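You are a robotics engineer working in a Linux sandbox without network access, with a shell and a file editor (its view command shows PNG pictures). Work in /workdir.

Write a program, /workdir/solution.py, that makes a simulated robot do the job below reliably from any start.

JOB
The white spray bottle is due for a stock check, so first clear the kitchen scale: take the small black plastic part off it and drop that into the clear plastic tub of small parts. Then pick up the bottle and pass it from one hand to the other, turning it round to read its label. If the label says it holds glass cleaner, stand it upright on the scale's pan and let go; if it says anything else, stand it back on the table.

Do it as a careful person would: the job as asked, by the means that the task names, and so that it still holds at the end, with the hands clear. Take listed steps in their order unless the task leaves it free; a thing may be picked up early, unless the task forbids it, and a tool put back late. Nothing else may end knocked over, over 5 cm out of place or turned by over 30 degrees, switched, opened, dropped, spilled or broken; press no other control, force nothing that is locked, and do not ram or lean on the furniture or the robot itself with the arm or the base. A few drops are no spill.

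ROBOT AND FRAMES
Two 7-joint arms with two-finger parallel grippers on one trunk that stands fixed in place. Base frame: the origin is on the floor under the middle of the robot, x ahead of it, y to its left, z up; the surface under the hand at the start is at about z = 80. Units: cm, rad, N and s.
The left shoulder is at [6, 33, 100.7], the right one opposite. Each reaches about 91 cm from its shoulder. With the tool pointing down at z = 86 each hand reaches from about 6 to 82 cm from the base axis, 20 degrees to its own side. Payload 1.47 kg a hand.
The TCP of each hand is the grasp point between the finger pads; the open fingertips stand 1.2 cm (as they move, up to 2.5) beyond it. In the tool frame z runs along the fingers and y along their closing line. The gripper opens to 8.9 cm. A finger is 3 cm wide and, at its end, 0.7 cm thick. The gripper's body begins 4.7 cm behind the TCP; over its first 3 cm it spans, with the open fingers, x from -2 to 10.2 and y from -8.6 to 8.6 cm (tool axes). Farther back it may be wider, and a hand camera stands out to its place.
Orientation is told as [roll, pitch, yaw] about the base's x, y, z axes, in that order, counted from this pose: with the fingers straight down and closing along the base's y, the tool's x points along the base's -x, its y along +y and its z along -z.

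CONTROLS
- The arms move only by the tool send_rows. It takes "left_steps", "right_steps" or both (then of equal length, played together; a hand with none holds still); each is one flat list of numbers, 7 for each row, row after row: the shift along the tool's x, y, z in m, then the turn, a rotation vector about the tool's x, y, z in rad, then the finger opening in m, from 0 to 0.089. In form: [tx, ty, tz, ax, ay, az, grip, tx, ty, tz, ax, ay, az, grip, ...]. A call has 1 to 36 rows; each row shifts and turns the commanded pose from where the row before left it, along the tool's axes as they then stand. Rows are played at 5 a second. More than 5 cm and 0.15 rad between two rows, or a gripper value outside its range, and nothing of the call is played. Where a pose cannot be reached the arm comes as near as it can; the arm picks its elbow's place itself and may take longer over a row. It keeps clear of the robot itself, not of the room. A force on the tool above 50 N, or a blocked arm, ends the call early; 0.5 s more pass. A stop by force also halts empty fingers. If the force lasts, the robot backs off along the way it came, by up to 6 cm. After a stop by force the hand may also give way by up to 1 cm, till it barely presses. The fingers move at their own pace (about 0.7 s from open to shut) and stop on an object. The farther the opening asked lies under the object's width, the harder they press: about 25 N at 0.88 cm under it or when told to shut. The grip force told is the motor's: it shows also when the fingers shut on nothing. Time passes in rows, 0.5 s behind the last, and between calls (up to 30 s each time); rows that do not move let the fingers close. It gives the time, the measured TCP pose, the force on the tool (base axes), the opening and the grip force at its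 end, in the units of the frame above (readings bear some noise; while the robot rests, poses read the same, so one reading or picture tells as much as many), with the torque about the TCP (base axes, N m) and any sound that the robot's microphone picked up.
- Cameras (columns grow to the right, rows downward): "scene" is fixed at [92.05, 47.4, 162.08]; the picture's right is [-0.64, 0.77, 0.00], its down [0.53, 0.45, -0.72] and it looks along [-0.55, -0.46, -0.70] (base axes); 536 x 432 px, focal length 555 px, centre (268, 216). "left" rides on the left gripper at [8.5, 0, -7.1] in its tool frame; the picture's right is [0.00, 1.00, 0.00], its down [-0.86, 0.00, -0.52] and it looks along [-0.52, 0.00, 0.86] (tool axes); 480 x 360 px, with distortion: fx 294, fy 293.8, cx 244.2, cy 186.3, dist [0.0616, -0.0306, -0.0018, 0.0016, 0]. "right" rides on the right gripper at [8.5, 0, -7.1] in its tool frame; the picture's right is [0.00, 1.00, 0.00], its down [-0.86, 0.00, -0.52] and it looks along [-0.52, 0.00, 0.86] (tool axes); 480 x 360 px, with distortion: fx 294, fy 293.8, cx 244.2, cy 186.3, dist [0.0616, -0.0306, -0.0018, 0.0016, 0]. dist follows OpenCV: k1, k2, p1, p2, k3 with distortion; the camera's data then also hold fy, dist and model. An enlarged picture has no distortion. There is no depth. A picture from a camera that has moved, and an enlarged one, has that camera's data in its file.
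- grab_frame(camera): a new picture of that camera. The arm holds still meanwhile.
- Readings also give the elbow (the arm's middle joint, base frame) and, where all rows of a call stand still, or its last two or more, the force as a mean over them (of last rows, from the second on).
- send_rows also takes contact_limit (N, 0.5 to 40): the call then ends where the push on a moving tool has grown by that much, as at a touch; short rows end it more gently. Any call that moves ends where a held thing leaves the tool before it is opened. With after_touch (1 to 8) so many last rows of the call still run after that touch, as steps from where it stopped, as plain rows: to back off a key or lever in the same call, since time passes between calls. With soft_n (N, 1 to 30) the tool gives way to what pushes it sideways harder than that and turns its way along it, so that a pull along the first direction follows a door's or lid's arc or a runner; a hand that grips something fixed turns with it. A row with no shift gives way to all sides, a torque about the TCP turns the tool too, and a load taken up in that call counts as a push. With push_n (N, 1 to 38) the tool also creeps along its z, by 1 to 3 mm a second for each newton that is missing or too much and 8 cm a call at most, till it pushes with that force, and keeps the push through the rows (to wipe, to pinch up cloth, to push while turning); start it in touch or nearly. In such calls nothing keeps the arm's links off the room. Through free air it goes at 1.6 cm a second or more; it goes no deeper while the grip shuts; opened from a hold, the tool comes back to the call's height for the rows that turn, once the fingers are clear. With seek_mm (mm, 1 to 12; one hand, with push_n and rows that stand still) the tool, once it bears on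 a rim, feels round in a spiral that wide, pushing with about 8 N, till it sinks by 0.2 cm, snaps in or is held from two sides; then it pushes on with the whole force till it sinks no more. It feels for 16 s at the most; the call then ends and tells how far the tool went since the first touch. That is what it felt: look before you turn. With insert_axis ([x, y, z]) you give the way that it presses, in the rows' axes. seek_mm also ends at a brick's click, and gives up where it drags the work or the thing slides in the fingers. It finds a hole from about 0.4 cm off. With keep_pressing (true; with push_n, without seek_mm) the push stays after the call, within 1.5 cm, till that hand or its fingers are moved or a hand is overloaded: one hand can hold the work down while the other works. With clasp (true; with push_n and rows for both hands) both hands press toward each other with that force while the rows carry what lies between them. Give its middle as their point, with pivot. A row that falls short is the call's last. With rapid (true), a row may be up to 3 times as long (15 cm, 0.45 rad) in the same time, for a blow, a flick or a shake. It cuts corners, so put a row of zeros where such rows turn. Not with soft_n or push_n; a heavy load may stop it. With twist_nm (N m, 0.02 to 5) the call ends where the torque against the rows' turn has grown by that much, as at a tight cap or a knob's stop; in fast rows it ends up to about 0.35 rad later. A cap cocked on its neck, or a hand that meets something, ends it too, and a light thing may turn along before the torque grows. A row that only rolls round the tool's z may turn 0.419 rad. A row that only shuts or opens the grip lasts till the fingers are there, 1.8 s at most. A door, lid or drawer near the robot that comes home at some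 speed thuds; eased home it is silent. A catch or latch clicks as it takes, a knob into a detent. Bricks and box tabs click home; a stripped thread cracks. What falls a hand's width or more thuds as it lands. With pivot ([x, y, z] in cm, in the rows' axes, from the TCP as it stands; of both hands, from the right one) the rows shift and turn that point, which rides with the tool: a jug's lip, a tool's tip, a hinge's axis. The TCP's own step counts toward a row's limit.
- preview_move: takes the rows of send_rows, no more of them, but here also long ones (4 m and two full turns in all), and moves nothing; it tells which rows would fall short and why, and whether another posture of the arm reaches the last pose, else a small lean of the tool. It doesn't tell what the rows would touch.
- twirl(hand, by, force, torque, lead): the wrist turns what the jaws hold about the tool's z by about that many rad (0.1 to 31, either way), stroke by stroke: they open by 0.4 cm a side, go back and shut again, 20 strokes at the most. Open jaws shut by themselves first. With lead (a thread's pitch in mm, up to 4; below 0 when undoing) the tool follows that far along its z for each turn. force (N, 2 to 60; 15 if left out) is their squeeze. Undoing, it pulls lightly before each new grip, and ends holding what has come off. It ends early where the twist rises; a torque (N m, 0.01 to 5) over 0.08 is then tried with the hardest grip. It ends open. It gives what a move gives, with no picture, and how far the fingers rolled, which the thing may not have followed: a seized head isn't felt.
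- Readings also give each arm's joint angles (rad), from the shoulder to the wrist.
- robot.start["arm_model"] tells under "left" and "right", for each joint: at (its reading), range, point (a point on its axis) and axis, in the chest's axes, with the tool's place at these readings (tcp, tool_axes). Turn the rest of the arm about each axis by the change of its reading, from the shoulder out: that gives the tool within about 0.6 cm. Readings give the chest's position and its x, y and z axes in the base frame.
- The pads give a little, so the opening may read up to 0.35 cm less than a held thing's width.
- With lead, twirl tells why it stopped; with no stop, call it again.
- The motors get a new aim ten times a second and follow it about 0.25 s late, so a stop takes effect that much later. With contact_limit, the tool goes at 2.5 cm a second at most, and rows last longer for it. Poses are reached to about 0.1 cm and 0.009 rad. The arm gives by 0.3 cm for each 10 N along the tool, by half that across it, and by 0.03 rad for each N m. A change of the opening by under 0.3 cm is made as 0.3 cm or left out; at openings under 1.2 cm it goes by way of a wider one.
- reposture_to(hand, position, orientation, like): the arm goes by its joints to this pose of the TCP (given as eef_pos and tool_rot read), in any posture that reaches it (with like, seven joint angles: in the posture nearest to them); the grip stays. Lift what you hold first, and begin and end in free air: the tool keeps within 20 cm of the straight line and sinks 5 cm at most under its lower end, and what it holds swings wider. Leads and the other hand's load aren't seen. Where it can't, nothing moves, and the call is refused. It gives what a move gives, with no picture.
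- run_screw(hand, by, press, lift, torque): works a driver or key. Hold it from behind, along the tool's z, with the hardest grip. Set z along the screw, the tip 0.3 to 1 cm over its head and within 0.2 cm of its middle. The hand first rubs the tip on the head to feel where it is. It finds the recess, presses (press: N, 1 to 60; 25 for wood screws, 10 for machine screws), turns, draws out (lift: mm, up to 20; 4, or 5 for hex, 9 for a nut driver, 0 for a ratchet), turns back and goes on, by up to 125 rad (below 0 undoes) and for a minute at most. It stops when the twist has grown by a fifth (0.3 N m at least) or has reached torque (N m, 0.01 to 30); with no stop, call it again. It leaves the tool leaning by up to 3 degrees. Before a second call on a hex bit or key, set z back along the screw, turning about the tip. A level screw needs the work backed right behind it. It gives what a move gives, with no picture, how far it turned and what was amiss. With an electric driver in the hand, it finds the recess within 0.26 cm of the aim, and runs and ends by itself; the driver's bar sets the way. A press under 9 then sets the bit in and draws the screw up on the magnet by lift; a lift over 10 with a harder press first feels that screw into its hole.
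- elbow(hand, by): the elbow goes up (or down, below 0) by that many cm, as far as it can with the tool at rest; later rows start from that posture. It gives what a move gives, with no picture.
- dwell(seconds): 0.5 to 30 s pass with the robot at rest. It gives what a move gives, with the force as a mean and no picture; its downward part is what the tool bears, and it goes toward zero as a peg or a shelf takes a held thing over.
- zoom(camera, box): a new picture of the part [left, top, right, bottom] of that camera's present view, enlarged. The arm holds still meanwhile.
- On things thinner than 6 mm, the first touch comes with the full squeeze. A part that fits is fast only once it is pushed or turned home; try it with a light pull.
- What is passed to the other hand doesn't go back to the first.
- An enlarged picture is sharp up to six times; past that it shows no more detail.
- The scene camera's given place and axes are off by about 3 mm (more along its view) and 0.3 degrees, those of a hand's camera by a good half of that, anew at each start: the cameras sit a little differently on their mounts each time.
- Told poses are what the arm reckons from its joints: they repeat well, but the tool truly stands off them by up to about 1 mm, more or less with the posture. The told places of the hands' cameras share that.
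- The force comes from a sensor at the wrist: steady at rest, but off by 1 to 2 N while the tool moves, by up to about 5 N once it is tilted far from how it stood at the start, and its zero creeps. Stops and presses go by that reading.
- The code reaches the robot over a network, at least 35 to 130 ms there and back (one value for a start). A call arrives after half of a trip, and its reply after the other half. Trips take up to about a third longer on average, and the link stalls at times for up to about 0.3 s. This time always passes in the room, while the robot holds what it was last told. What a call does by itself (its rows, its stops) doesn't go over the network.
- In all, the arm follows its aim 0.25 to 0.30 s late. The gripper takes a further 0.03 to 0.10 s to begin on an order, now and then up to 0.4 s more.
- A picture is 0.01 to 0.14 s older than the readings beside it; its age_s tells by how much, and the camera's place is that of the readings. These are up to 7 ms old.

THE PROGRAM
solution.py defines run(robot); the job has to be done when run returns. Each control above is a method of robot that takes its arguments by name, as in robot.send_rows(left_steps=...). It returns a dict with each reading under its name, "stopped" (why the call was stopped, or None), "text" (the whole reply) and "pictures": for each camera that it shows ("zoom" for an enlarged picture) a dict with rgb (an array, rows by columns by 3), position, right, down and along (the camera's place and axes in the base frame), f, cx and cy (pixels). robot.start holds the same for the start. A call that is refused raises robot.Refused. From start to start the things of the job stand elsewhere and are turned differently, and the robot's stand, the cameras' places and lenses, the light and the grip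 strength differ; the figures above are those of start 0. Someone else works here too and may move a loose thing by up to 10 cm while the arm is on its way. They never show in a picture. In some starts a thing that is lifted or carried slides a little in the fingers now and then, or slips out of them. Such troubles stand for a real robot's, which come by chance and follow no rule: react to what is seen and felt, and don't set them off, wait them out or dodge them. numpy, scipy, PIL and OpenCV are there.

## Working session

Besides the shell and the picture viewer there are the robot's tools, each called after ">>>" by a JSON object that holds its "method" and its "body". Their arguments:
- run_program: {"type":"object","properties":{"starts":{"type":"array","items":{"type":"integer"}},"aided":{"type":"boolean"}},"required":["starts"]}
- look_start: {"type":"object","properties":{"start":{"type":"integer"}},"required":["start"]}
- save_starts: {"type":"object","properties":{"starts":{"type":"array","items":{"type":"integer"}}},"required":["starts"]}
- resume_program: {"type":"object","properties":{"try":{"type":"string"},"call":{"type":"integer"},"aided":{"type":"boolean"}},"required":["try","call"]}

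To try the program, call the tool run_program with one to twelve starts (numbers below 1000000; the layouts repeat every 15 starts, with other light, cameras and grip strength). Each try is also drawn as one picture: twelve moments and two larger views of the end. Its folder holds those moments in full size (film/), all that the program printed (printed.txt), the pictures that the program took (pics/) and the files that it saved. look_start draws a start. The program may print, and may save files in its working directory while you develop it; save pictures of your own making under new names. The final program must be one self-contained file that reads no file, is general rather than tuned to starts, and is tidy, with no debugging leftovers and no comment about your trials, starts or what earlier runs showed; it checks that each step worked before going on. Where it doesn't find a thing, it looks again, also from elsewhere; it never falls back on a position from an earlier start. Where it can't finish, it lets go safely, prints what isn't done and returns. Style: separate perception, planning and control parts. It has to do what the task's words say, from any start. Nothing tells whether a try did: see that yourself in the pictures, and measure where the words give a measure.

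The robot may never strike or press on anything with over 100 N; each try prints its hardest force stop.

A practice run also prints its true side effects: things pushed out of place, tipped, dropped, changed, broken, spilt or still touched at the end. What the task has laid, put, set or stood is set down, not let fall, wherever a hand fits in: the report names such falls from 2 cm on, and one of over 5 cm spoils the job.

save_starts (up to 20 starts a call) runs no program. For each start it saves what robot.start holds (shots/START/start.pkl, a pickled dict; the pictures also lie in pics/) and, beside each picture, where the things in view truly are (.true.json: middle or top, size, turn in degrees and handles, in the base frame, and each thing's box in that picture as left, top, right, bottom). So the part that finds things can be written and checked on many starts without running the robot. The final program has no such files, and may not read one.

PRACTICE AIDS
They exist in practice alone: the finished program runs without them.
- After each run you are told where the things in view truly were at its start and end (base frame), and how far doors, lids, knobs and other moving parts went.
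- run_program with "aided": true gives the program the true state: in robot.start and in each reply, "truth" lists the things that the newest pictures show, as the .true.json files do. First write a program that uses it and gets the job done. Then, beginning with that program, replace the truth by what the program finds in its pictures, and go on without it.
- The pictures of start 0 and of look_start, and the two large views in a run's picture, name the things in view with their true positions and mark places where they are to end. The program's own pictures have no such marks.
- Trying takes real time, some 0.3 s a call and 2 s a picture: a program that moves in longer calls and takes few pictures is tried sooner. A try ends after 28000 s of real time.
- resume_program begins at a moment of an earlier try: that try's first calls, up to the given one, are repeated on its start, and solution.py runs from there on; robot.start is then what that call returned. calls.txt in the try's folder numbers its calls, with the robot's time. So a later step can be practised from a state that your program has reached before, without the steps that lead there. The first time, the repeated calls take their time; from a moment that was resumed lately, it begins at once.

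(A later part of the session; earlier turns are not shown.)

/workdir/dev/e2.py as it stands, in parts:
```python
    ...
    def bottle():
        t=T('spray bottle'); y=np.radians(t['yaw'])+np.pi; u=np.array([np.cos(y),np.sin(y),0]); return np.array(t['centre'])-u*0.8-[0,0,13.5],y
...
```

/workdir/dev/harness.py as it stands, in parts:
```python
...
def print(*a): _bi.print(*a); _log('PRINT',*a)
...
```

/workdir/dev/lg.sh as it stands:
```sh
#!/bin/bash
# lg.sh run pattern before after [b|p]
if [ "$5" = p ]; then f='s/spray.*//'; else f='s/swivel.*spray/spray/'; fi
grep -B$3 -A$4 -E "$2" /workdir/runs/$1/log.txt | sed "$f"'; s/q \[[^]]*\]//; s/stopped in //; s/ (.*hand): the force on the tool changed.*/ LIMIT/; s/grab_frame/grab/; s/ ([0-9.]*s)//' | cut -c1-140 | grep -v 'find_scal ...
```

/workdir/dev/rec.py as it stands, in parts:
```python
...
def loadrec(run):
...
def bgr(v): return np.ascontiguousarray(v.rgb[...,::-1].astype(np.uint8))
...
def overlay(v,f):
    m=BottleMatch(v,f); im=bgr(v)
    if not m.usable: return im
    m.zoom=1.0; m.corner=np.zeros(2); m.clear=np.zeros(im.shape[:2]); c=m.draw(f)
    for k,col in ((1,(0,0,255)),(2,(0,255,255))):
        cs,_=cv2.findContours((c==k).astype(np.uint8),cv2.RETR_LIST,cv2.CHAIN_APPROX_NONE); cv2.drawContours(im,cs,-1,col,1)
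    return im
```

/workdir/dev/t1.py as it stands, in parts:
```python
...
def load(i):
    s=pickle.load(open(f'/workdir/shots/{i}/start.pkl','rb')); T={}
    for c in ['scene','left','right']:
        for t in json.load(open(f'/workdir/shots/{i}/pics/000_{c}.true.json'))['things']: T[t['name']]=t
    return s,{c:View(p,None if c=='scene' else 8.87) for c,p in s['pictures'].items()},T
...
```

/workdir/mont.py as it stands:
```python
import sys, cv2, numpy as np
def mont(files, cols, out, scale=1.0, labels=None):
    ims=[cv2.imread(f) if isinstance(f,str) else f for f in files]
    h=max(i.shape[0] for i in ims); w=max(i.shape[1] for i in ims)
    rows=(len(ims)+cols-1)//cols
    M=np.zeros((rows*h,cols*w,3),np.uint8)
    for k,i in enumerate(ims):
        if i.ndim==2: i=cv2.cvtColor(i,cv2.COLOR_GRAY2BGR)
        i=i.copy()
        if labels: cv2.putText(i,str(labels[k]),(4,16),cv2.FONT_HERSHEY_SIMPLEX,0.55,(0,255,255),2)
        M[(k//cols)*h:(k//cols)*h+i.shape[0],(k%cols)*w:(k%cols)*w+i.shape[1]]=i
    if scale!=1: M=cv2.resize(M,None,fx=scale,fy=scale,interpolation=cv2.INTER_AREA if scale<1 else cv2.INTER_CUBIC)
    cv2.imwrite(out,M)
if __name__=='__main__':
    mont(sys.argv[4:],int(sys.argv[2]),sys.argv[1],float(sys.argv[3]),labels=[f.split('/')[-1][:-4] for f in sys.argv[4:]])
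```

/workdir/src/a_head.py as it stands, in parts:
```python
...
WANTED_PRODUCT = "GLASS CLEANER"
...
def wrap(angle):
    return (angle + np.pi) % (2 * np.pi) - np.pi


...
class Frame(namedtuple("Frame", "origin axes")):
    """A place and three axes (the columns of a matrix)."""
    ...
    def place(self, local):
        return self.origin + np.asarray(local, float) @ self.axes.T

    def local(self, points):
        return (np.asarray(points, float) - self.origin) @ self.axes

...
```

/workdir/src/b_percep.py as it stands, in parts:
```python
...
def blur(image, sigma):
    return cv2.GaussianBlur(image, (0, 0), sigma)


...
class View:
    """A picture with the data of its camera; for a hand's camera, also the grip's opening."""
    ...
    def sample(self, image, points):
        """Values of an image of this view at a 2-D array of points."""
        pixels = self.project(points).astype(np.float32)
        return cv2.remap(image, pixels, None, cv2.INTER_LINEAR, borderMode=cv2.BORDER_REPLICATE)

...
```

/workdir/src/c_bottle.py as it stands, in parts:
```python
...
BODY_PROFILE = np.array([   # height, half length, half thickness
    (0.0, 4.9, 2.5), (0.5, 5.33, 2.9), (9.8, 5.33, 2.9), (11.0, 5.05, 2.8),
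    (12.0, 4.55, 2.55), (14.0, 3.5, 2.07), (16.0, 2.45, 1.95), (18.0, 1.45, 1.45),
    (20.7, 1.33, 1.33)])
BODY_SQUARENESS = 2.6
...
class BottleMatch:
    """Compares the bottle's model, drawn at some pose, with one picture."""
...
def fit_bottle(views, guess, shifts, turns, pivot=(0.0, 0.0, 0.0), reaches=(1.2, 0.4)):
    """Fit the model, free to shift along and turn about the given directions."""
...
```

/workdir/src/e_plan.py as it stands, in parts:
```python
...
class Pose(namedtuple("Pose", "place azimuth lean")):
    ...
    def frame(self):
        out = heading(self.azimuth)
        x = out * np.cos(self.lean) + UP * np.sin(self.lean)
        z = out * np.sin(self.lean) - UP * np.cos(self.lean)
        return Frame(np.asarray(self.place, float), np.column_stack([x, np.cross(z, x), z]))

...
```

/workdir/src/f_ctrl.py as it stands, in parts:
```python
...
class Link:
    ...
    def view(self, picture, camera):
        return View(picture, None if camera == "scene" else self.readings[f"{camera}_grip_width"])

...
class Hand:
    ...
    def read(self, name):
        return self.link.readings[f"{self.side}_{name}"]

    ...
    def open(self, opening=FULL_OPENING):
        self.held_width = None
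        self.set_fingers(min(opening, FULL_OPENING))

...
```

View /workdir/view/a.png

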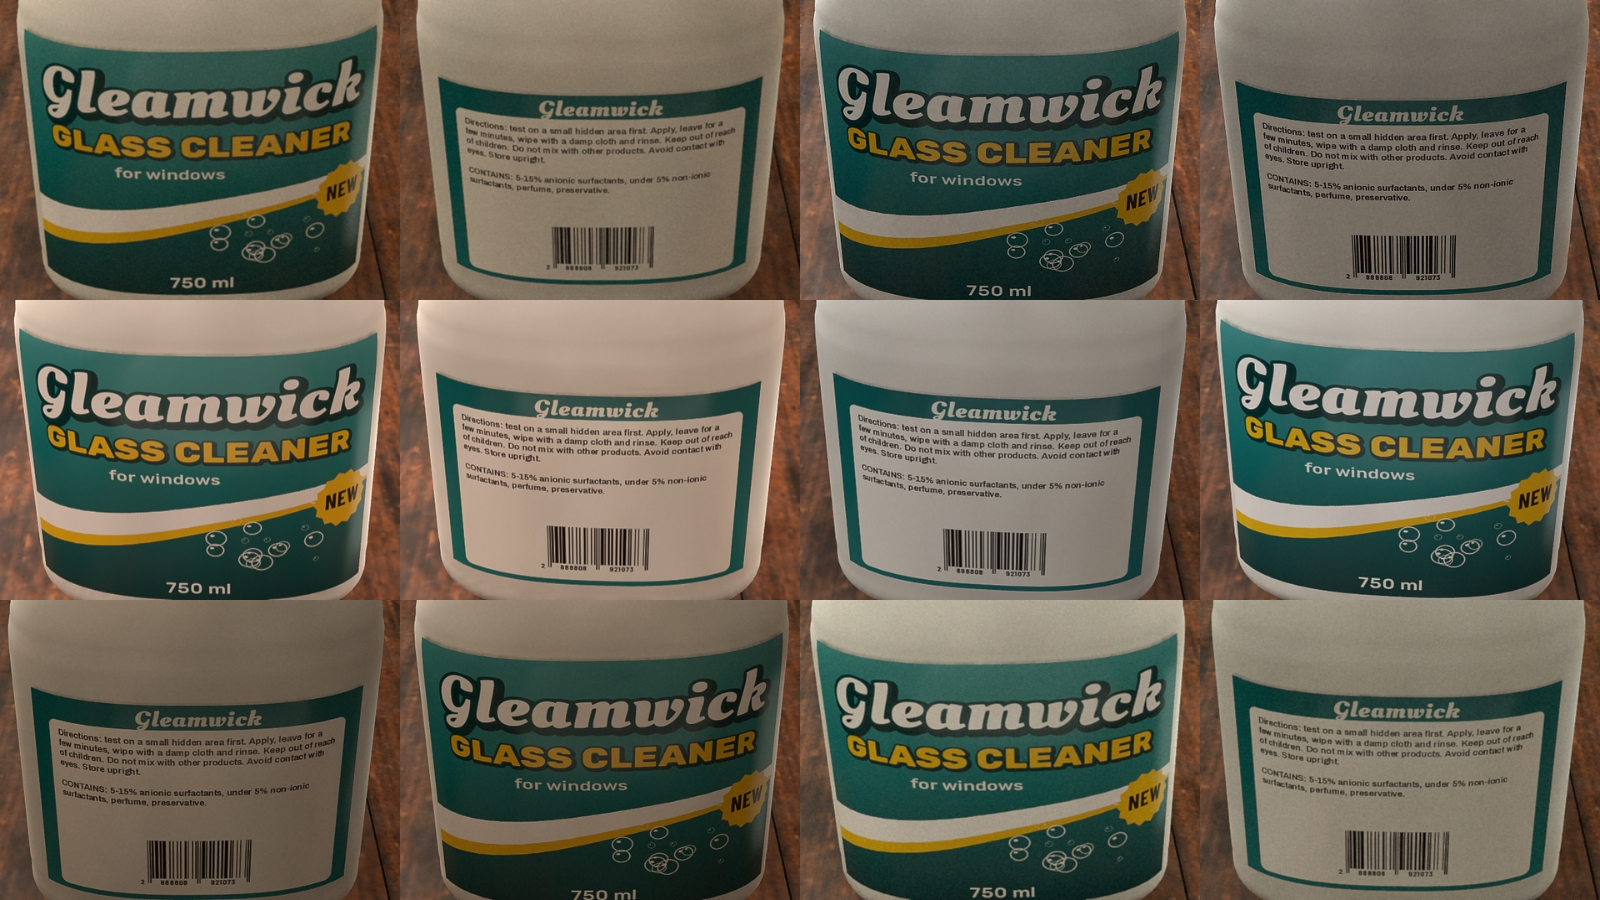

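View /workdir/view/a.png

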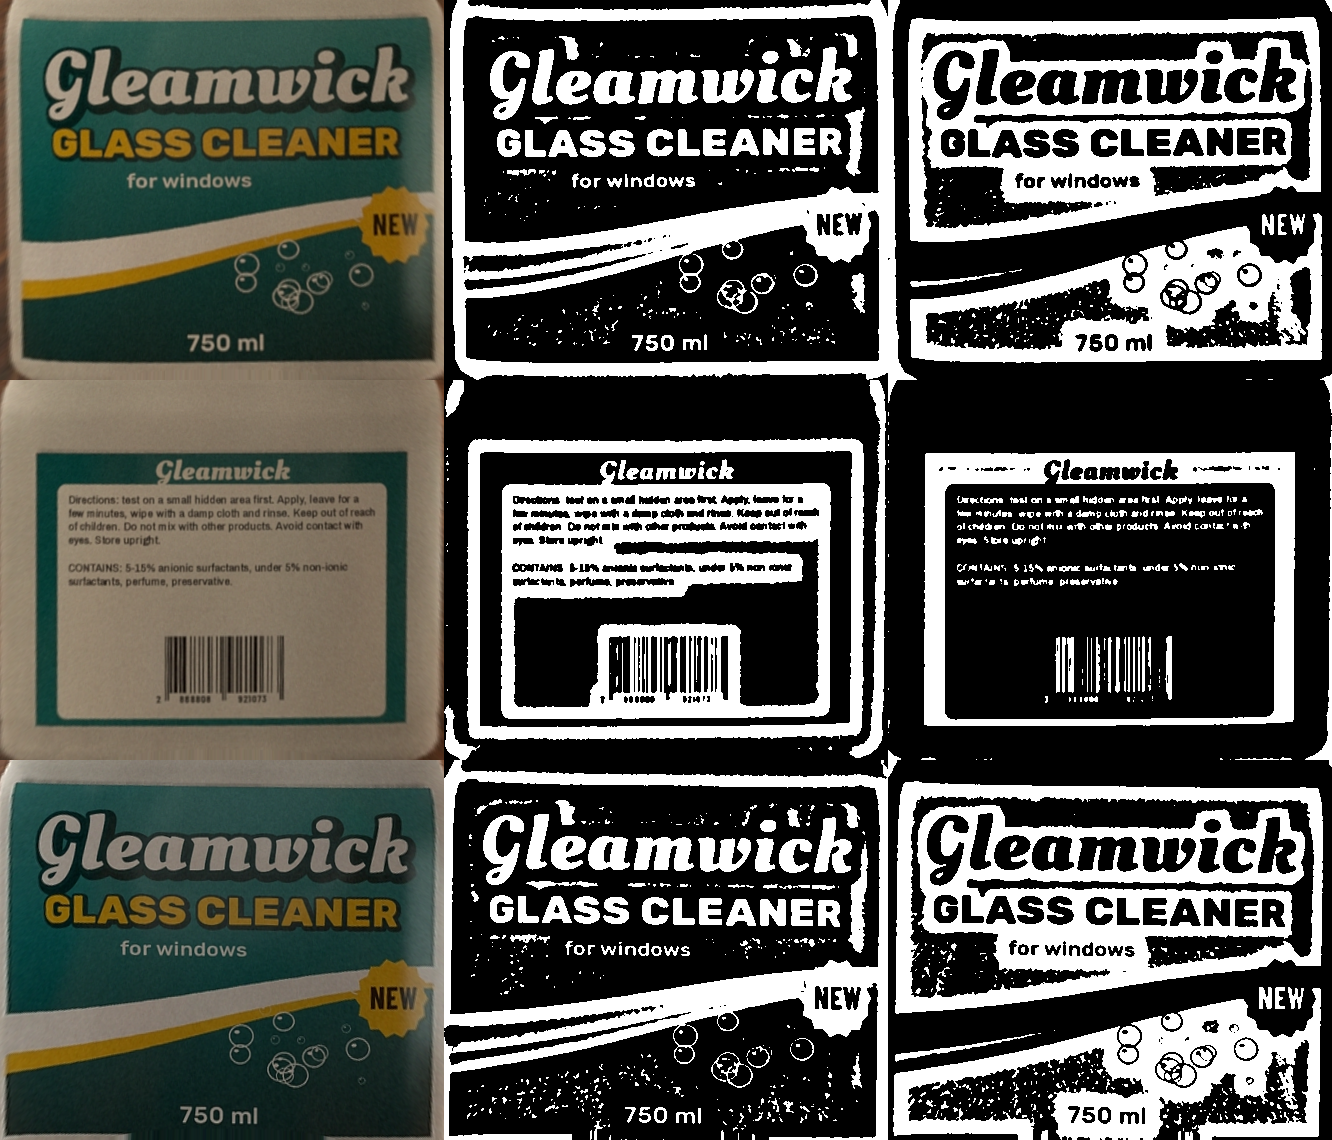

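```bash
cd /workdir && cat > src/d_label.py <<'E'


# ======================================================================
# Perception: the label
# ======================================================================

PRINT_DENSITY = 40.0        # pixels per cm of a flattened face
PRINT_SIZES = (0.3, 2.4)    # letters from this height to that are read
CAPITAL = 20                # rows of a capital letter as it is matched
ABOVE, BELOW = 2, 6         # further rows over it and under its baseline
LETTER_COST = 6.0
MOST_MISFIT = 0.13

Reading = namedtuple("Reading", "text misfit area")


def label_surface(bottle, eye):
    """Evenly spaced points of the face that is toward the eye, in rows and columns as it is read."""
    side = np.sign(bottle.local(eye)[1])
    _, half_length, half_thickness = BODY_PROFILE[1]
    share = np.linspace(0.95, -0.95, 200) * side
    x = half_length * share
    y = half_thickness * side * (1 - np.abs(share) ** BODY_SQUARENESS) ** (1 / BODY_SQUARENESS)
    arc = np.r_[0.0, np.cumsum(np.hypot(np.diff(x), np.diff(y)))]
    columns = np.arange(0.0, arc[-1], 1 / PRINT_DENSITY)
    heights = np.arange(10.5, 1.0, -1 / PRINT_DENSITY)[:, None]
    x, y, z = np.broadcast_arrays(np.interp(columns, arc, x), np.interp(columns, arc, y), heights)
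    return bottle.place(np.stack([x, y, z], axis=-1))


def ink_masks(face):
    """Where a flattened face is lighter, and where darker, than its surroundings, by several margins."""
    grey = blur(face @ np.float32([0.45, 0.45, 0.1]), 0.7)
    window = np.ones((int(0.5 * PRINT_DENSITY) | 1,) * 2)
    high, low = (blur(extreme(grey, window), 3.0) for extreme in (cv2.dilate, cv2.erode))
    lead = (grey - (high + low) / 2) / np.maximum(high - low, 0.6 * high + 5.0)
    return [sign * lead > margin for sign in (1, -1) for margin in (0.03, 0.1, 0.17, 0.24)]


def print_lines(ink):
    """Masks of the rows of letter-sized marks that stand side by side."""
    _, marks, stats, _ = cv2.connectedComponentsWithStats(ink.astype(np.uint8), connectivity=4)
    sizes = stats[:, 3] / PRINT_DENSITY
    numbers = np.flatnonzero((sizes > PRINT_SIZES[0]) & (sizes < PRINT_SIZES[1]))
    left, top, width, height = stats[numbers, :4].T
    lesser, greater = np.minimum.outer(height, height), np.maximum.outer(height, height)
    gap = np.maximum.outer(left, left) - np.minimum.outer(left + width, left + width)
    overlap = np.minimum.outer(top + height, top + height) - np.maximum.outer(top, top)
    beside = (gap < 1.1 * greater) & (gap > -0.4 * lesser) & (overlap > 0.7 * lesser) & (greater < 1.6 * lesser)
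    count, lines = connected_components(beside, directed=False)
    return [np.isin(marks, numbers[lines == k]) for k in range(count) if np.sum(lines == k) >= 3]


def straightened(line, slant):
    """A line's mask, made level, upright and as high as the letter templates."""
    inked = np.flatnonzero(line.any(axis=0))
    tops, bottoms = np.argmax(line, axis=0), len(line) - np.argmax(line[::-1], axis=0)
    size = np.percentile((bottoms - tops)[inked], 80)
    stretches = np.array_split(inked, max(int(len(inked) / size), 3))
    feet = np.array([stretch[np.argmax(bottoms[stretch])] for stretch in stretches])
    weights = np.ones(len(feet))
    for _ in range(5):
        baseline = np.poly1d(np.polyfit(feet, bottoms[feet], 2 if len(feet) > 6 else 1, w=weights))
        weights = 1 / (1 + ((bottoms[feet] - baseline(feet)) / (0.06 * size)) ** 2)
    rises = np.array([np.max(baseline(stretch) - tops[stretch]) for stretch in stretches])
    step = max(np.median(rises[rises >= 0.85 * np.percentile(rises, 80)]) / CAPITAL, 0.5)
    x = np.arange(inked[0] - 8 * step, inked[-1] + 8 * step, step)
    up = (ABOVE + CAPITAL - 0.5 - np.arange(ABOVE + CAPITAL + BELOW))[:, None] * step
    pixels = np.stack([x + up * (baseline.deriv()(x) + slant), baseline(x) - 0.5 - up], axis=-1)
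    return cv2.remap(blur(line.astype(np.float32), 0.7 * step), pixels.astype(np.float32), None, cv2.INTER_LINEAR)


def alphabets():
    """Drawings of all letters and digits, in two typefaces and several weights."""
    font = ImageFont.load_default(120)

    def set_in_type(letter, weight):
        canvas = Image.new("L", (220, 220))
        ImageDraw.Draw(canvas).text((30, 150), letter, 255, font, "ls", stroke_width=weight)
        return np.asarray(canvas)

    def written(letter, weight):
        canvas = np.zeros((220, 220), np.uint8)
        return cv2.putText(canvas, letter, (30, 150), cv2.FONT_HERSHEY_SIMPLEX, 4.0, 255, 10 + 2 * weight)

    return [{letter: draw(letter, weight) / np.float32(255) for letter in string.ascii_letters + string.digits}
            for draw in (set_in_type, written) for weight in (1, 4, 7, 10)]


@functools.cache
def letter_templates():
    """For each width in columns, the letters that may be so wide and their pictures."""
    templates = {}
    for alphabet in alphabets():
        inked = np.flatnonzero(alphabet["H"].any(axis=1))
        step = len(inked) / CAPITAL
        rows = slice(round(inked[0] - ABOVE * step), round(inked[-1] + 1 + BELOW * step))
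        for letter, drawing in alphabet.items():
            drawing = drawing[rows, drawing.any(axis=0)]
            natural = drawing.shape[1] / step
            for width in range(max(round(0.6 * natural), 2), round(1.3 * natural) + 1):
                small = cv2.resize(drawing, (width, ABOVE + CAPITAL + BELOW), interpolation=cv2.INTER_AREA)
                small = blur(np.pad(small, ((0, 0), (3, 3))), 0.6)[:, 3:-3]
                templates.setdefault(width, []).append((letter, small.ravel()))
    return {width: ([letter for letter, _ in entries], np.array([picture for _, picture in entries]))
            for width, entries in templates.items()}


def spell(strip):
    """The letters that explain a straightened line best, and the share of its ink that they miss."""
    fits = {}
    for width, (letters, pictures) in letter_templates().items():
        if width <= strip.shape[1]:
            windows = sliding_window_view(strip, (len(strip), width))[0].reshape(-1, pictures.shape[1])
            misses = (windows ** 2).sum(axis=1)[:, None] - 2 * windows @ pictures.T + (pictures ** 2).sum(axis=1)
            fits[width] = misses.min(axis=1) + LETTER_COST, [letters[k] for k in misses.argmin(axis=1)]
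    blank = (strip ** 2).sum(axis=0)
    best = [(0.0, "")]      # for the columns up to each: the least miss and its text
    for end in range(1, len(blank) + 1):
        options = [(best[-1][0] + blank[end - 1], best[-1][1] + " ")]
        for width, (misses, letters) in fits.items():
            if (start := end - width) >= 0:
                options.append((best[start][0] + misses[start], best[start][1] + letters[start]))
        best.append(min(options))
    miss, spaced = best[-1]
    words = (word.replace(" ", "") for word in spaced.split(" " * (CAPITAL // 3)))
    return " ".join(filter(None, words)), miss / (blank.sum() + 1e-6)


def read_print(face):
    """The legible lines of large print on a flattened face, from the top down."""
    readings = [Reading(*spell(straightened(line, slant)), line)
                for ink in ink_masks(face) for line in print_lines(ink) for slant in (0.0, 0.2)]
    legible = [reading for reading in readings if reading.misfit < MOST_MISFIT]
    kept = []
    for reading in sorted(legible, key=lambda r: r.misfit / len(r.text)):
        if not any(np.any(reading.area & other.area) for other in kept):
            kept.append(reading)
    return [reading.text for reading in sorted(kept, key=lambda r: np.nonzero(r.area)[0].mean())]


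def read_label(view, bottle):
    return read_print(view.sample(view.rgb, label_surface(bottle, view.camera.origin)))


def misspellings(lines, phrase):
    """The fewest letters in which any stretch of these lines differs from the phrase."""
    text, phrase = ("".join(words).upper().replace(" ", "").translate(str.maketrans("015I", "OLSL"))
                    for words in (lines, phrase))
    edits = list(range(len(phrase) + 1))
    fewest = edits[-1]
    for seen in text:
        before, edits = edits, [0]
        for k, wanted in enumerate(phrase):
            edits.append(min(before[k] + (seen != wanted), before[k + 1] + 1, edits[k] + 1))
        fewest = min(fewest, edits[-1])
    return fewest
E
cat > dev/l2.py <<'E'
exec(open('/workdir/dev/rec.py').read())
L=pickle.load(open('/workdir/dev/labels.pkl','rb'))
for k,(r,(p,o),org,ax) in enumerate(L):
    v=View(p,o); b=Frame(org,ax); side=np.sign(b.local(v.camera.origin)[1]); t=time.time()
    rd=read_label(v,b)
    print(k,r,int(side),rd,misspellings(rd,WANTED_PRODUCT),round(time.time()-t,1))
E
python dev/l2.py
```

```text
0 009_start2 1 ['0LASS CLEANER', 'NEW', '75O mi'] 1 2.1
1 009_start2 -1 [] 12 0.3
2 010_start1 1 ['GLASS CLEANER', 'NEW'] 0 1.3
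3 010_start1 -1 [] 12 0.2
4 010_start3 1 ['0LASS CLEANER', 'NEW'] 1 1.2
5 010_start3 -1 [] 12 0.2
6 010_start4 -1 [] 12 0.2
7 010_start4 1 ['GLASS CLEANER', 'NEW'] 0 1.2
8 010_start5 -1 [] 12 0.3
9 010_start5 1 ['0LASS CLEANER', 'NEW'] 1 1.2
10 010_start6 1 ['GLASS CLEANER', 'NEW', '75O mi'] 0 1.6
11 010_start6 -1 [] 12 0.3
12 010_start10 -1 [] 12 0.4
13 010_start10 1 ['T 0LASS CLEANER', 'NEW', '750 m4'] 1 1.3
14 011_start0 -1 [] 12 0.3
15 011_start0 1 ['0LASS CLEANER', 'NEW', '750'] 1 1.2
16 011_start4 -1 [] 12 0.3
17 011_start4 1 ['GLASS CLEANER', 'NEW', '750'] 0 1.2
18 011_start7 1 ['OLASS CLEANER', 'NEW'] 1 1.1
19 011_start7 -1 [] 12 0.2
20 011_start8 -1 [] 12 0.3
21 011_start8 1 ['0LASS CLEANER', 'NEW', '750'] 1 1.2
22 011_start9 1 ['0LASS CLEANER', '750'] 1 1.1
23 011_start9 1 ['0LASS CLEANER', '750'] 1 1.1
24 011_start9 -1 [] 12 0.2
25 011_start9 -1 [] 12 0.2
26 011_start9 1 ['0LASS CLEANER', 'NEW', '75O mi'] 1 1.2
27 011_start11 1 ['GLASS CLEANER', 'NEW', '750'] 0 1.4
28 011_start11 -1 [] 12 0.2
29 011_start12 -1 [] 12 0.2
30 011_start12 1 ['0LASS CLEANER', '750'] 1 1.1
31 011_start13 1 [] 12 0.9
32 011_start13 -1 [] 12 0.2
33 011_start14 -1 [] 12 0.3
34 011_start14 1 [] 12 1.2
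35 011_start14 -1 [] 12 0.4
36 011_start14 1 ['GLASS CLEANER', 'NEW'] 0 1.3
37 012_start0 -1 [] 12 0.2
38 012_start0 1 ['0LASS CLEANER', 'NEW', '7SO mi'] 1 1.2
```

```bash
cd /workdir && cat > dev/l3.py <<'E'
exec(open('/workdir/dev/rec.py').read())
L=pickle.load(open('/workdir/dev/labels.pkl','rb'))
ims=[];st=[]
for k in (31,34,0):
    r,(p,o),org,ax=L[k]
    v=View(p,o); b=Frame(org,ax)
    flat=v.sample(v.rgb,label_surface(b,v.camera.origin)); m=ink_masks(flat)
    ims.append(np.hstack([flat[:200,:,::-1].astype(np.uint8)]+[cv2.cvtColor(x[:200].astype(np.uint8)*255,cv2.COLOR_GRAY2BGR) for x in (m[1],m[3])]))
    for ink in m[1:4:2]:
        for line in print_lines(ink):
            if 110<np.nonzero(line)[0].mean()<165:
                s=straightened(line,0); print(k,spell(s)); s=cv2.resize(s,None,fx=3,fy=3)[:,:1332]
                st.append(np.pad(s,((0,0),(0,1332-s.shape[1]))))
T=letter_templates(); g=[p.reshape(28,-1) for l,p in zip(*T[20]) if l in 'G0']
s=cv2.resize(np.hstack([np.pad(x,((0,0),(2,2))) for x in g]),None,fx=3,fy=3)[:,:1332]; st.append(np.pad(s,((0,0),(0,1332-s.shape[1]))))
cv2.imwrite('/workdir/view/a.png',np.vstack([i[:,:1332] for i in ims]+[cv2.cvtColor((np.vstack(st)*255).astype(np.uint8),cv2.COLOR_GRAY2BGR)]))
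E
python dev/l3.py
```

```text
31 ('VLAss cLEAN1Es', np.float32(0.22912692))
31 ('0LAss cLEAN1s', np.float32(0.24926396))
0 ('0LASS CLEANER', np.float32(0.07022521))
0 ('0LASS CLEANER', np.float32(0.09173301))
```

View /workdir/view/a.png

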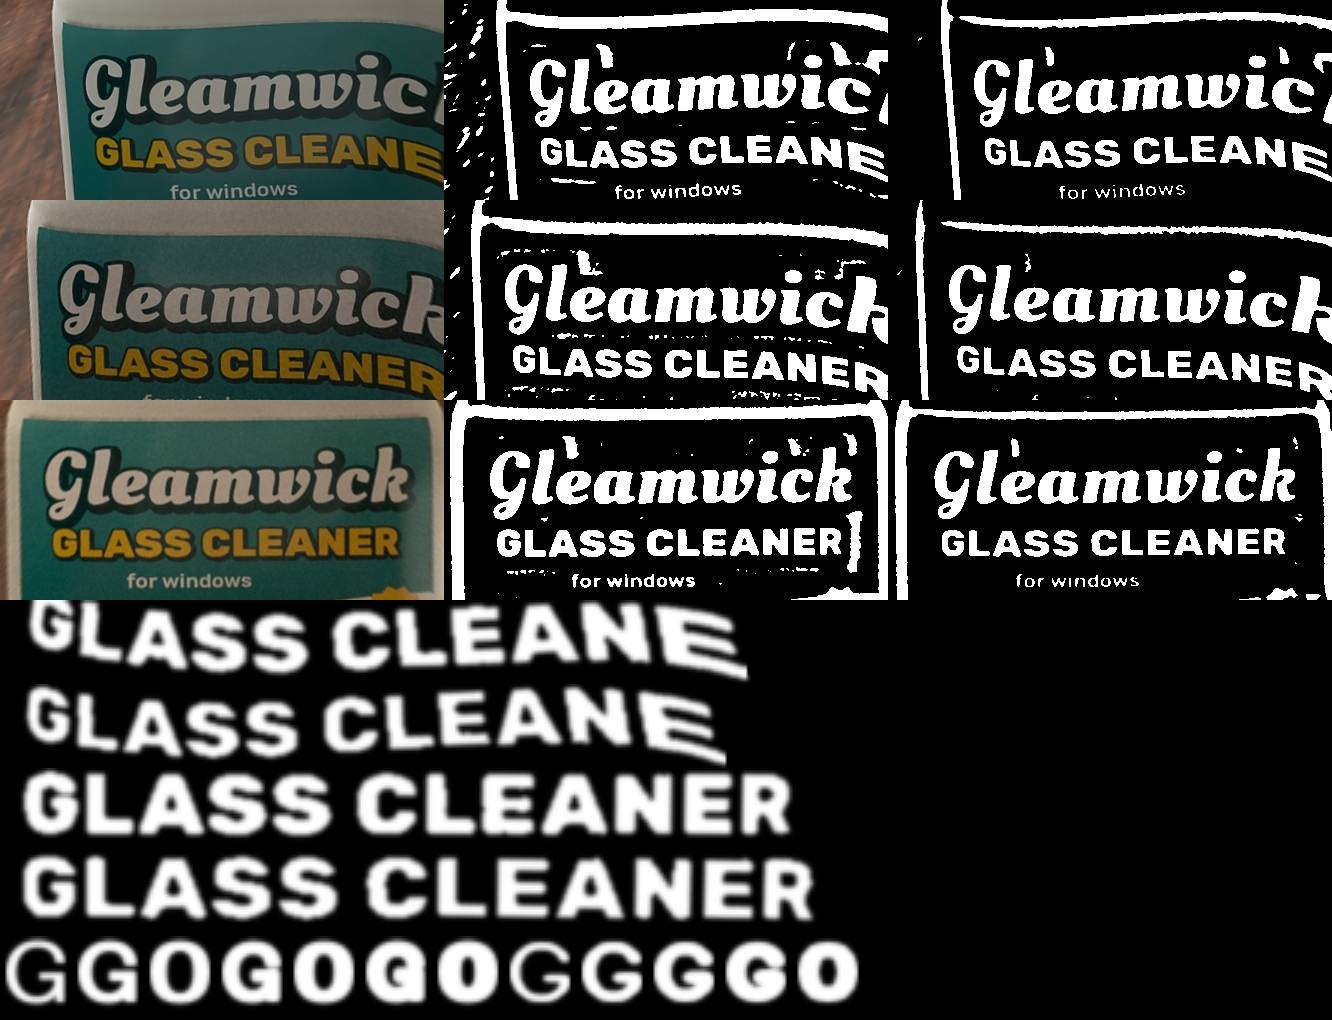

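```bash
cd /workdir && dev/lg.sh 011_start13 read_label 6 1; echo; dev/lg.sh 011_start14 read_label 6 1; echo; cut -c1-200 runs/012_start0/log.txt | sed 's/q \[[^]]*\]//' | head -70
```

```text
70 send l t 90.8 [48.12, 8.15, 107.87]  F [-0.3, 0.2, -8.3] w 2.4 
71 send l t 96.4 [45.3, 13.81, 108.16]  F [-0.2, 0.0, -8.3] w 2.4 
72 send r t 97.6 [44.94, -5.08, 98.48]  F [0.1, 1.7, 1.1] w 8.88 
73 grab right view 26 spray  [44.9, 13.8, 96.5] 1.0 0
   fit_bottle [43.77 13.75 83.11] yaw 180.0 tilt 3.8 s=11.8 True
74 zoom right view 27 spray  [44.9, 13.8, 96.5] 1.0 0
   read_label ['GLASS CLEANER']
75 send l t 105.7 [44.98, 13.83, 108.1]  F [-0.1, 0.7, -8.1] w 2.4 
76 send l t 109.9 [44.96, 13.82, 108.2]  F [0.0, 0.2, -8.5] w 2.4 
77 grab right view 28 spray  [44.6, 13.8, 96.6] -178.0 4
   fit_bottle [43.57 13.79 83.2 ] yaw 0.2 tilt 3.5 s=15.3 True
78 zoom right view 29 spray  [44.6, 13.8, 96.6] -178.0 4
   read_label ['GLASS CLEANER']
79 send l t 116.4 [44.82, 13.59, 107.93]  F [-0.3, -0.1, -8.0] w 2.4 

36 send l t 56.4 [47.26, 20.49, 108.18]  F [0.1, 0.0, -8.3] w 2.41 
37 send l t 60.0 [45.15, 14.22, 108.15]  F [0.1, -0.1, -8.0] w 2.41 
38 send r t 61.4 [45.0, -4.7, 98.6]  F [-0.3, -0.1, -0.8] w 8.88 
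39 grab right view 15 spray  [45.3, 14.3, 96.0] 179.0 1
   fit_bottle [45.23 14.13 82.81] yaw -0.1 tilt 0.8 s=14.8 True
40 zoom right view 16 spray  [45.3, 14.3, 96.0] 179.0 1
   read_label ['GLASS CLEANER']
41 send l t 69.6 [45.33, 14.16, 108.21]  F [-0.3, 0.0, -8.2] w 2.41 
42 send l t 73.8 [45.46, 14.08, 108.1]  F [-0.1, -0.1, -8.6] w 2.41 
43 grab right view 17 spray  [45.1, 14.1, 94.9] -1.0 0
   fit_bottle [44.99 14.21 81.6 ] yaw 179.8 tilt 1.4 s=15.9 True
44 zoom right view 18 spray  [45.1, 14.1, 94.9] -1.0 0
   read_label ['GLASS CLEANER']
45 send l t 82.0 [45.2, 14.24, 108.81]  F [0.3, 0.5, -8.1] w 2.41 
--
48 send r t 87.3 [44.95, -14.67, 98.48]  F [0.2, 0.2, -1.2] w 8.88 
49 send l t 90.1 [45.18, 14.35, 109.48]  F [-0.4, 0.3, -8.3] w 2.41 
50 send r t 91.6 [45.0, -4.68, 98.55]  F [-0.2, -0.6, -1.8] w 8.88 
51 grab right view 19 spray  [45.1, 14.4, 95.6] 179.0 2
   fit_bottle [46.   14.26 82.27] yaw -0.4 tilt 1.6 s=15.3 True
52 zoom right view 20 spray  [45.1, 14.4, 95.6] 179.0 2
   read_label ['GLASS CLEANER']
53 send l t 99.8 [45.1, 14.12, 109.89]  F [0.1, 0.2, -8.2] w 2.41 
54 send l t 104.0 [45.02, 14.06, 110.04]  F [-0.2, -0.6, -8.3] w 2.41 
55 grab right view 21 spray  [45.6, 14.1, 96.2] -1.0 4
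   fit_bottle [47.32 14.15 82.9 ] yaw 179.9 tilt 4.8 s=15.5 True
56 zoom right view 22 spray  [45.6, 14.0, 96.2] -1.0 4
   read_label ['GLASS CLEANER']
57 send l t 112.2 [45.12, 14.15, 110.03]  F [0.6, 0.5, -7.9] w 2.41 

1 grab_frame scene view 1 swivel [75.6, 3.0, 81.5] -64.0 0 spray  [49.7, 29.3, 94.7] 121.0 0
2 send l t 51.8 [49.35, 28.25, 108.9]  F [-0.4, -0.8, 0.6] w 2.53 stopped in row 3 (left hand): the force on the tool changed by as much as was asked; the command
PRINT Trying again: the load has come off the left hand.
3 send r t 52.8 [44.88, -18.14, 99.16]  F [-1.1, 0.0, 0.4] w 8.83 
4 send r t 54.8 [44.84, -28.17, 99.19]  F [-1.1, -0.3, 0.2] w 8.83 
5 send l t 56.1 [49.34, 28.26, 108.77]  F [0.4, -0.4, 0.3] w 4.88 
6 send l t 57.9 [49.28, 28.41, 118.79]  F [0.4, 0.0, 0.2] w 4.88 
7 grab_frame scene view 2 swivel [75.6, 3.0, 81.5] -64.0 0 spray  [49.4, 28.1, 93.5] 126.0 0
8 grab_frame left view 3 swivel [75.6, 3.0, 81.5] -64.0 0 spray  [49.4, 28.1, 93.5] 126.0 0
   find_bottle [49.23 28.04 80.  ] yaw -53.8 tilt 0.0 (1.3s)
9 send r t 60.7 [44.98, -17.93, 98.52]  F [-0.8, -0.5, 0.2] w 8.83 
10 send r t 61.7 [44.97, -17.93, 98.53]  F [-0.9, 0.2, 0.5] w 8.83 
11 send l t 63.1 [49.29, 28.39, 118.74]  F [0.4, -0.4, 0.2] w 8.87 
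12 send l t 64.1 [49.12, 28.02, 114.96]  F [0.4, 0.2, -0.1] w 8.87 
13 grab_frame left view 4 swivel [75.6, 3.0, 81.5] -64.0 0 spray  [49.4, 28.1, 93.5] 126.0 0
   fit_bottle [49.17 28.28 80.  ] yaw -53.8 tilt 0.0 s=11.4 True (0.0s)
14 send l t 65.6 [49.21, 28.29, 109.85]  F [0.6, 0.0, -0.2] w 8.87 
15 send l t 68.1 [49.28, 28.24, 104.89]  F [0.4, -0.3, 0.0] w 8.87 
16 grab_frame left view 5 swivel [75.6, 3.0, 81.5] -64.0 0 spray  [49.4, 28.1, 93.5] 126.0 0
   fit_bottle [49.17 28.4  80.  ] yaw -54.7 tilt 0.0 s=11.3 True (0.0s)
17 send l t 69.8 [49.24, 28.27, 105.12]  F [-0.6, 0.0, 3.2] w 2.39 
18 send l t 71.2 [49.28, 28.25, 107.84]  F [0.7, -0.1, -8.1] w 2.39 
19 send l t 79.6 [45.09, 9.17, 108.14]  F [0.3, -0.1, -8.0] w 2.39 
20 send r t 81.1 [45.01, -9.81, 98.52]  F [-1.2, 0.1, 0.3] w 8.83 
21 grab_frame right view 6 swivel [75.6, 3.0, 81.5] -64.0 0 spray  [45.3, 9.2, 96.4] -179.0 0
   fit_bottle [45.1   9.11 83.16] yaw -0.2 tilt 0.3 s=16.3 True (0.1s)
22 zoom right view 7 swivel [75.6, 3.0, 81.5] -64.0 0 spray  [45.3, 9.2, 96.4] -179.0 0
   read_label ['GLASS CLEANER'] (0.0s)
23 send l t 89.1 [45.11, 8.75, 108.15]  F [0.6, 0.3, -7.7] w 2.39 
24 send l t 90.7 [45.1, 8.72, 108.07]  F [0.9, 0.2, -8.1] w 2.39 
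25 grab_frame right view 8 swivel [75.6, 3.0, 81.5] -64.0 0 spray  [45.2, 8.8, 95.8] 1.0 2
   fit_bottle [45.98  9.01 82.6 ] yaw -180.0 tilt 2.0 s=15.3 True (0.1s)
26 zoom right view 9 swivel [75.6, 3.0, 81.5] -64.0 0 spray  [45.2, 8.9, 95.8] 1.0 2
   read_label ['GLASS CLEANER'] (0.0s)
27 send l t 98.8 [44.99, 8.95, 108.42]  F [0.8, -0.5, -7.5] w 2.39 
28 send l t 104.1 [44.85, 9.18, 108.69]  F [0.5, -0.2, -7.7] w 2.39 
29 grab_frame right view 10 swivel [75.6, 3.0, 81.5] -64.0 0 spray  [44.9, 9.5, 96.4] -89.0 0
30 grab_frame left view 11 swivel [75.6, 3.0, 81.5] -64.0 0 spray  [44.9, 9.5, 96.4] -89.0 0
31 zoom scene view 12 swivel [75.6, 3.0, 81.5] -64.0 0 spray  [44.9, 9.5, 96.4] -89.0 0
   fit_bottle [44.88  8.84 83.08] yaw 89.8 tilt 0.3 s=43.0 True (0.2s)
32 send r t 106.9 [44.78, 1.71, 92.66]  F [-0.9, 0.1, 0.3] w 8.83 
33 send r t 109.9 [44.8, 7.56, 91.55]  F [-1.2, 0.2, 0.1] w 8.83 
34 send r t 111.3 [44.84, 7.54, 91.57]  F [-1.6, 0.3, 0.4] w 5.64 
35 send l t 112.6 [44.86, 9.17, 108.69]  F [0.4, -0.1, 0.0] w 5.97 
36 send l t 114.4 [44.76, 8.86, 117.64]  F [0.5, -0.1, 0.2] w 5.97 
37 send l t 122.2 [31.05, 0.95, 115.76]  F [0.2, 0.0, 0.0] w 5.97 
38 send l t 123.4 [30.01, 0.39, 115.66]  F [0.0, -0.2, 0.3] w 5.97 
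39 grab_frame left view 13 swivel [75.6, 3.0, 81.5] -64.0 0 spray  [44.9, 9.5, 96.3] -89.0 0
40 grab_frame right view 14 swivel [75.6, 3.0, 81.5] -64.0 0 spray  [44.9, 9.5, 96.3] -89.0 0
41 grab_frame scene view 15 swivel [75.6, 3.0, 81.5] -64.0 0 spray  [44.9, 9.5, 96.3] -89.0 0
   fit_bottle [44.98  8.98 83.  ] yaw 89.8 tilt 0.6 s=40.0 True (0.3s)
   find_scale [ 47.8 -14.9  81.8] yaw -1.7 tilt 0.0 (0.6s)
42 send r t 125.4 [44.84, 7.42, 91.69]  F [-1.2, 0.2, -1.9] w 5.64 
43 send r t 135.7 [49.53, -16.47, 91.55]  F [-1.2, 0.6, -2.0] w 5.64 
44 grab_frame left view 16 swivel [75.6, 3.0, 81.5] -64.0 0 spray  [49.6, -14.6, 96.1] -89.0 0
45 grab_frame right view 17 swivel [75.6, 3.0, 81.5] -64.0 0 spray  [49.6, -14.6, 96.1] -89.0 0
46 grab_frame scene view 18 swivel [75.6, 3.0, 81.5] -64.0 0 spray  [49.6, -14.6, 96.1] -89.0 0
   fit_bottle [ 49.64 -14.81  83.01] yaw 90.0 tilt 0.3 s=32.2 True (0.3s)
   find_scale [ 47.9 -14.9  81.8] yaw 0.9 tilt 0.0 (0.4s)
47 send r t 138.3 [49.57, -16.47, 90.74]  F [-0.5, 0.0, 0.0] w 5.64 stopped in row 6 (right hand): the force on the tool changed by as much as was asked; the comm
48 send r t 139.7 [49.51, -16.39, 90.74]  F [-1.3, -0.1, 0.6] w 8.87 
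49 send r t 141.7 [49.44, -22.36, 91.81]  F [-1.2, 0.2, 0.4] w 8.87 
50 send r t 143.7 [49.48, -33.23, 98.67]  F [-1.0, 0.2, 0.0] w 8.87 
51 grab_frame left view 19 swivel [75.6, 3.0, 81.5] -64.0 0 spray  [49.7, -14.6, 95.3] -89.0 0
52 grab_frame right view 20 swivel [75.6, 3.0, 81.5] -64.0 0 spray  [49.7, -14.6, 95.3] -89.0 0
53 grab_frame scene view 21 swivel [75.6, 3.0, 81.5] -64.0 0 spray  [49.7, -14.6, 95.3] -89.0 0
   find_standing_bottle [ 49.74 -14.69  81.8 ] yaw 91.5 tilt 0.0 (1.1s)
```

```bash
cd /workdir && cat > dev/l4.py <<'E'
exec(open('/workdir/dev/rec.py').read())
ims=[]
for run,vi in (('011_start13',26),('011_start14',19)):
    V,R=loadrec(run)
    for n,a,k,t in R:
        if n=='fit_bottle' and a[0][0] is V[vi]:
            f=fit_bottle(*a,**k); print(a[1].origin,np.degrees(a[1].tilt),f.frame.origin,np.degrees(f.frame.tilt),f.score,f.trusted,t['spray bottle']['centre'])
            m=BottleMatch(V[vi],a[1])
            ims+= [overlay(V[vi],a[1])[:,120:360],overlay(V[vi],f.frame)[:,120:360],bgr(V[vi])[:,120:360],cv2.resize((m.plastic*255).astype(np.uint8),(240,360))]
mont(ims,4,'/workdir/view/a.png',1.4)
E
python dev/l4.py
```

```text
[44.9  13.78 83.03] 0.25623437896739976 [43.77 13.75 83.11] 3.7884577234841057 11.789764302543883 True [44.9, 13.8, 96.5]
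[44.92 14.28 82.99] 0.2562363006910907 [46.   14.26 82.27] 1.60835861723221 15.252149306743602 True [45.1, 14.4, 95.6]
```

View /workdir/view/a.png

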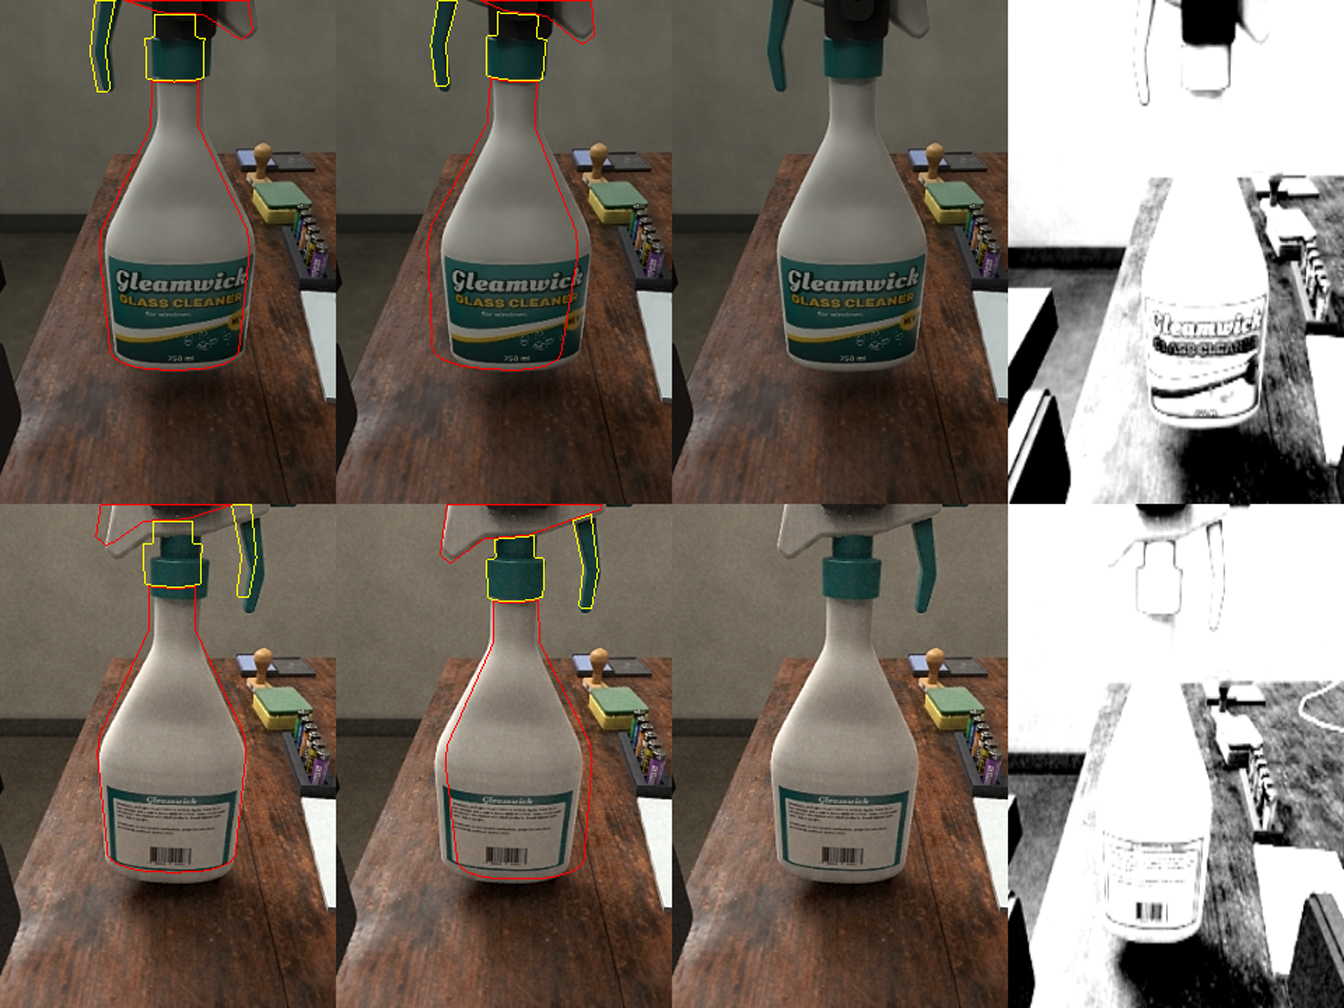

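```bash
cd /workdir && cat > dev/t4.py <<'E'
exec(open('/workdir/dev/rec.py').read())
import os
from multiprocessing import Pool
cv2.setNumThreads(1)
runs=sorted(os.path.basename(os.path.dirname(p)) for p in glob.glob('/workdir/runs/*/rec.pkl') if os.path.basename(os.path.dirname(p))>='009')
if len(sys.argv)>1: runs=[r for r in runs if r>=sys.argv[1]]
def one(run):
    V,R=loadrec(run); out=[]
    for i,(n,a,k,t) in enumerate(R):
        if n in('fit_bottle','find_standing_bottle','find_bottle') and 'spray bottle' in t:
            r=globals()[n](*a,**k); tr=t['spray bottle']
            f,ok=(r.frame,r.trusted) if n=='fit_bottle' else (r,r is not None)
            kind=n if n!='fit_bottle' else ('held%d'%len(a[0]) if 'pivot' in k else 'stand')
            if f is None: out.append((run,i,kind,False,9,9,9,tr['tilt'])); continue
            e=f.place([0.22,0,13.5])-tr['centre']
            out.append((run,i,kind,ok,np.linalg.norm(e),abs(np.degrees(f.tilt)-tr['tilt']),abs(np.degrees(wrap(f.yaw+np.pi-np.radians(tr['yaw'])))),tr['tilt']))
    return out
with Pool(8) as p: res=[x for o in p.map(one,runs) for x in o]
for kind in sorted({r[2] for r in res}):
    rs=[r for r in res if r[2]==kind]; ok=np.array([r[4:7] for r in rs if r[3]])
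    print(kind,len(rs),'trusted',len(ok),'mean',ok.mean(0),'max',ok.max(0))
for r in res:
    if not r[3] or r[4]>0.7 or r[5]>1.6 or r[6]>6: print(r[:4],np.round(r[4:],1))
E
nproc; time python dev/t4.py
```

```text
2
find_bottle 1 trusted 1 mean [0.24 0.   0.25] max [0.24 0.   0.25]
find_standing_bottle 111 trusted 94 mean [0.21 0.   1.42] max [0.61 0.   7.05]
held1 39 trusted 39 mean [0.27 0.45 1.45] max [0.77 3.79 4.13]
held2 43 trusted 43 mean [0.26 0.45 1.3 ] max [0.93 3.33 4.22]
held3 19 trusted 19 mean [0.36 0.58 1.35] max [1.13 3.72 4.08]
stand 58 trusted 58 mean [0.24 0.   0.86] max [0.45 0.   2.54]
('010_start0', 17, 'find_standing_bottle', False) [ 9  9  9 88]
('010_start3', 21, 'held3', True) [1.1 0.7 3.  1. ]
('010_start3', 22, 'held2', True) [0.9 0.5 2.8 1. ]
('010_start4', 18, 'find_standing_bottle', False) [9 9 9 0]
('010_start8', 17, 'find_standing_bottle', True) [0.4 0.  6.2 0. ]
('010_start8', 18, 'find_standing_bottle', False) [9 9 9 0]
('010_start8', 22, 'find_standing_bottle', True) [0.4 0.  6.6 0. ]
('010_start8', 23, 'find_standing_bottle', False) [9 9 9 0]
('010_start8', 28, 'find_standing_bottle', False) [9 9 9 0]
('010_start8', 32, 'find_standing_bottle', True) [0.4 0.  6.2 0. ]
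('010_start8', 33, 'find_standing_bottle', False) [9 9 9 0]
('010_start8', 37, 'find_standing_bottle', True) [0.4 0.  7.  0. ]
('010_start8', 38, 'find_standing_bottle', False) [9 9 9 0]
('010_start9', 17, 'find_standing_bottle', False) [9 9 9 0]
('010_start9', 18, 'find_standing_bottle', False) [9 9 9 0]
('010_start9', 22, 'find_standing_bottle', False) [9 9 9 0]
('010_start9', 23, 'find_standing_bottle', False) [9 9 9 0]
('010_start9', 27, 'find_standing_bottle', False) [9 9 9 0]
('010_start9', 28, 'find_standing_bottle', False) [9 9 9 0]
('010_start9', 32, 'find_standing_bottle', False) [9 9 9 0]
('010_start9', 33, 'find_standing_bottle', False) [9 9 9 0]
('010_start9', 37, 'find_standing_bottle', False) [9 9 9 0]
('010_start9', 38, 'find_standing_bottle', False) [9 9 9 0]
('011_start12', 27, 'held3', True) [0.6 3.7 0.  0. ]
('011_start12', 28, 'held2', True) [0.8 3.3 0.1 0. ]
('011_start13', 38, 'held1', True) [0.5 3.8 1.  0. ]
('011_start14', 20, 'held1', True) [0.8 0.4 0.6 2. ]
real	0m47.094s
user	1m28.158s
sys	0m3.896s
```

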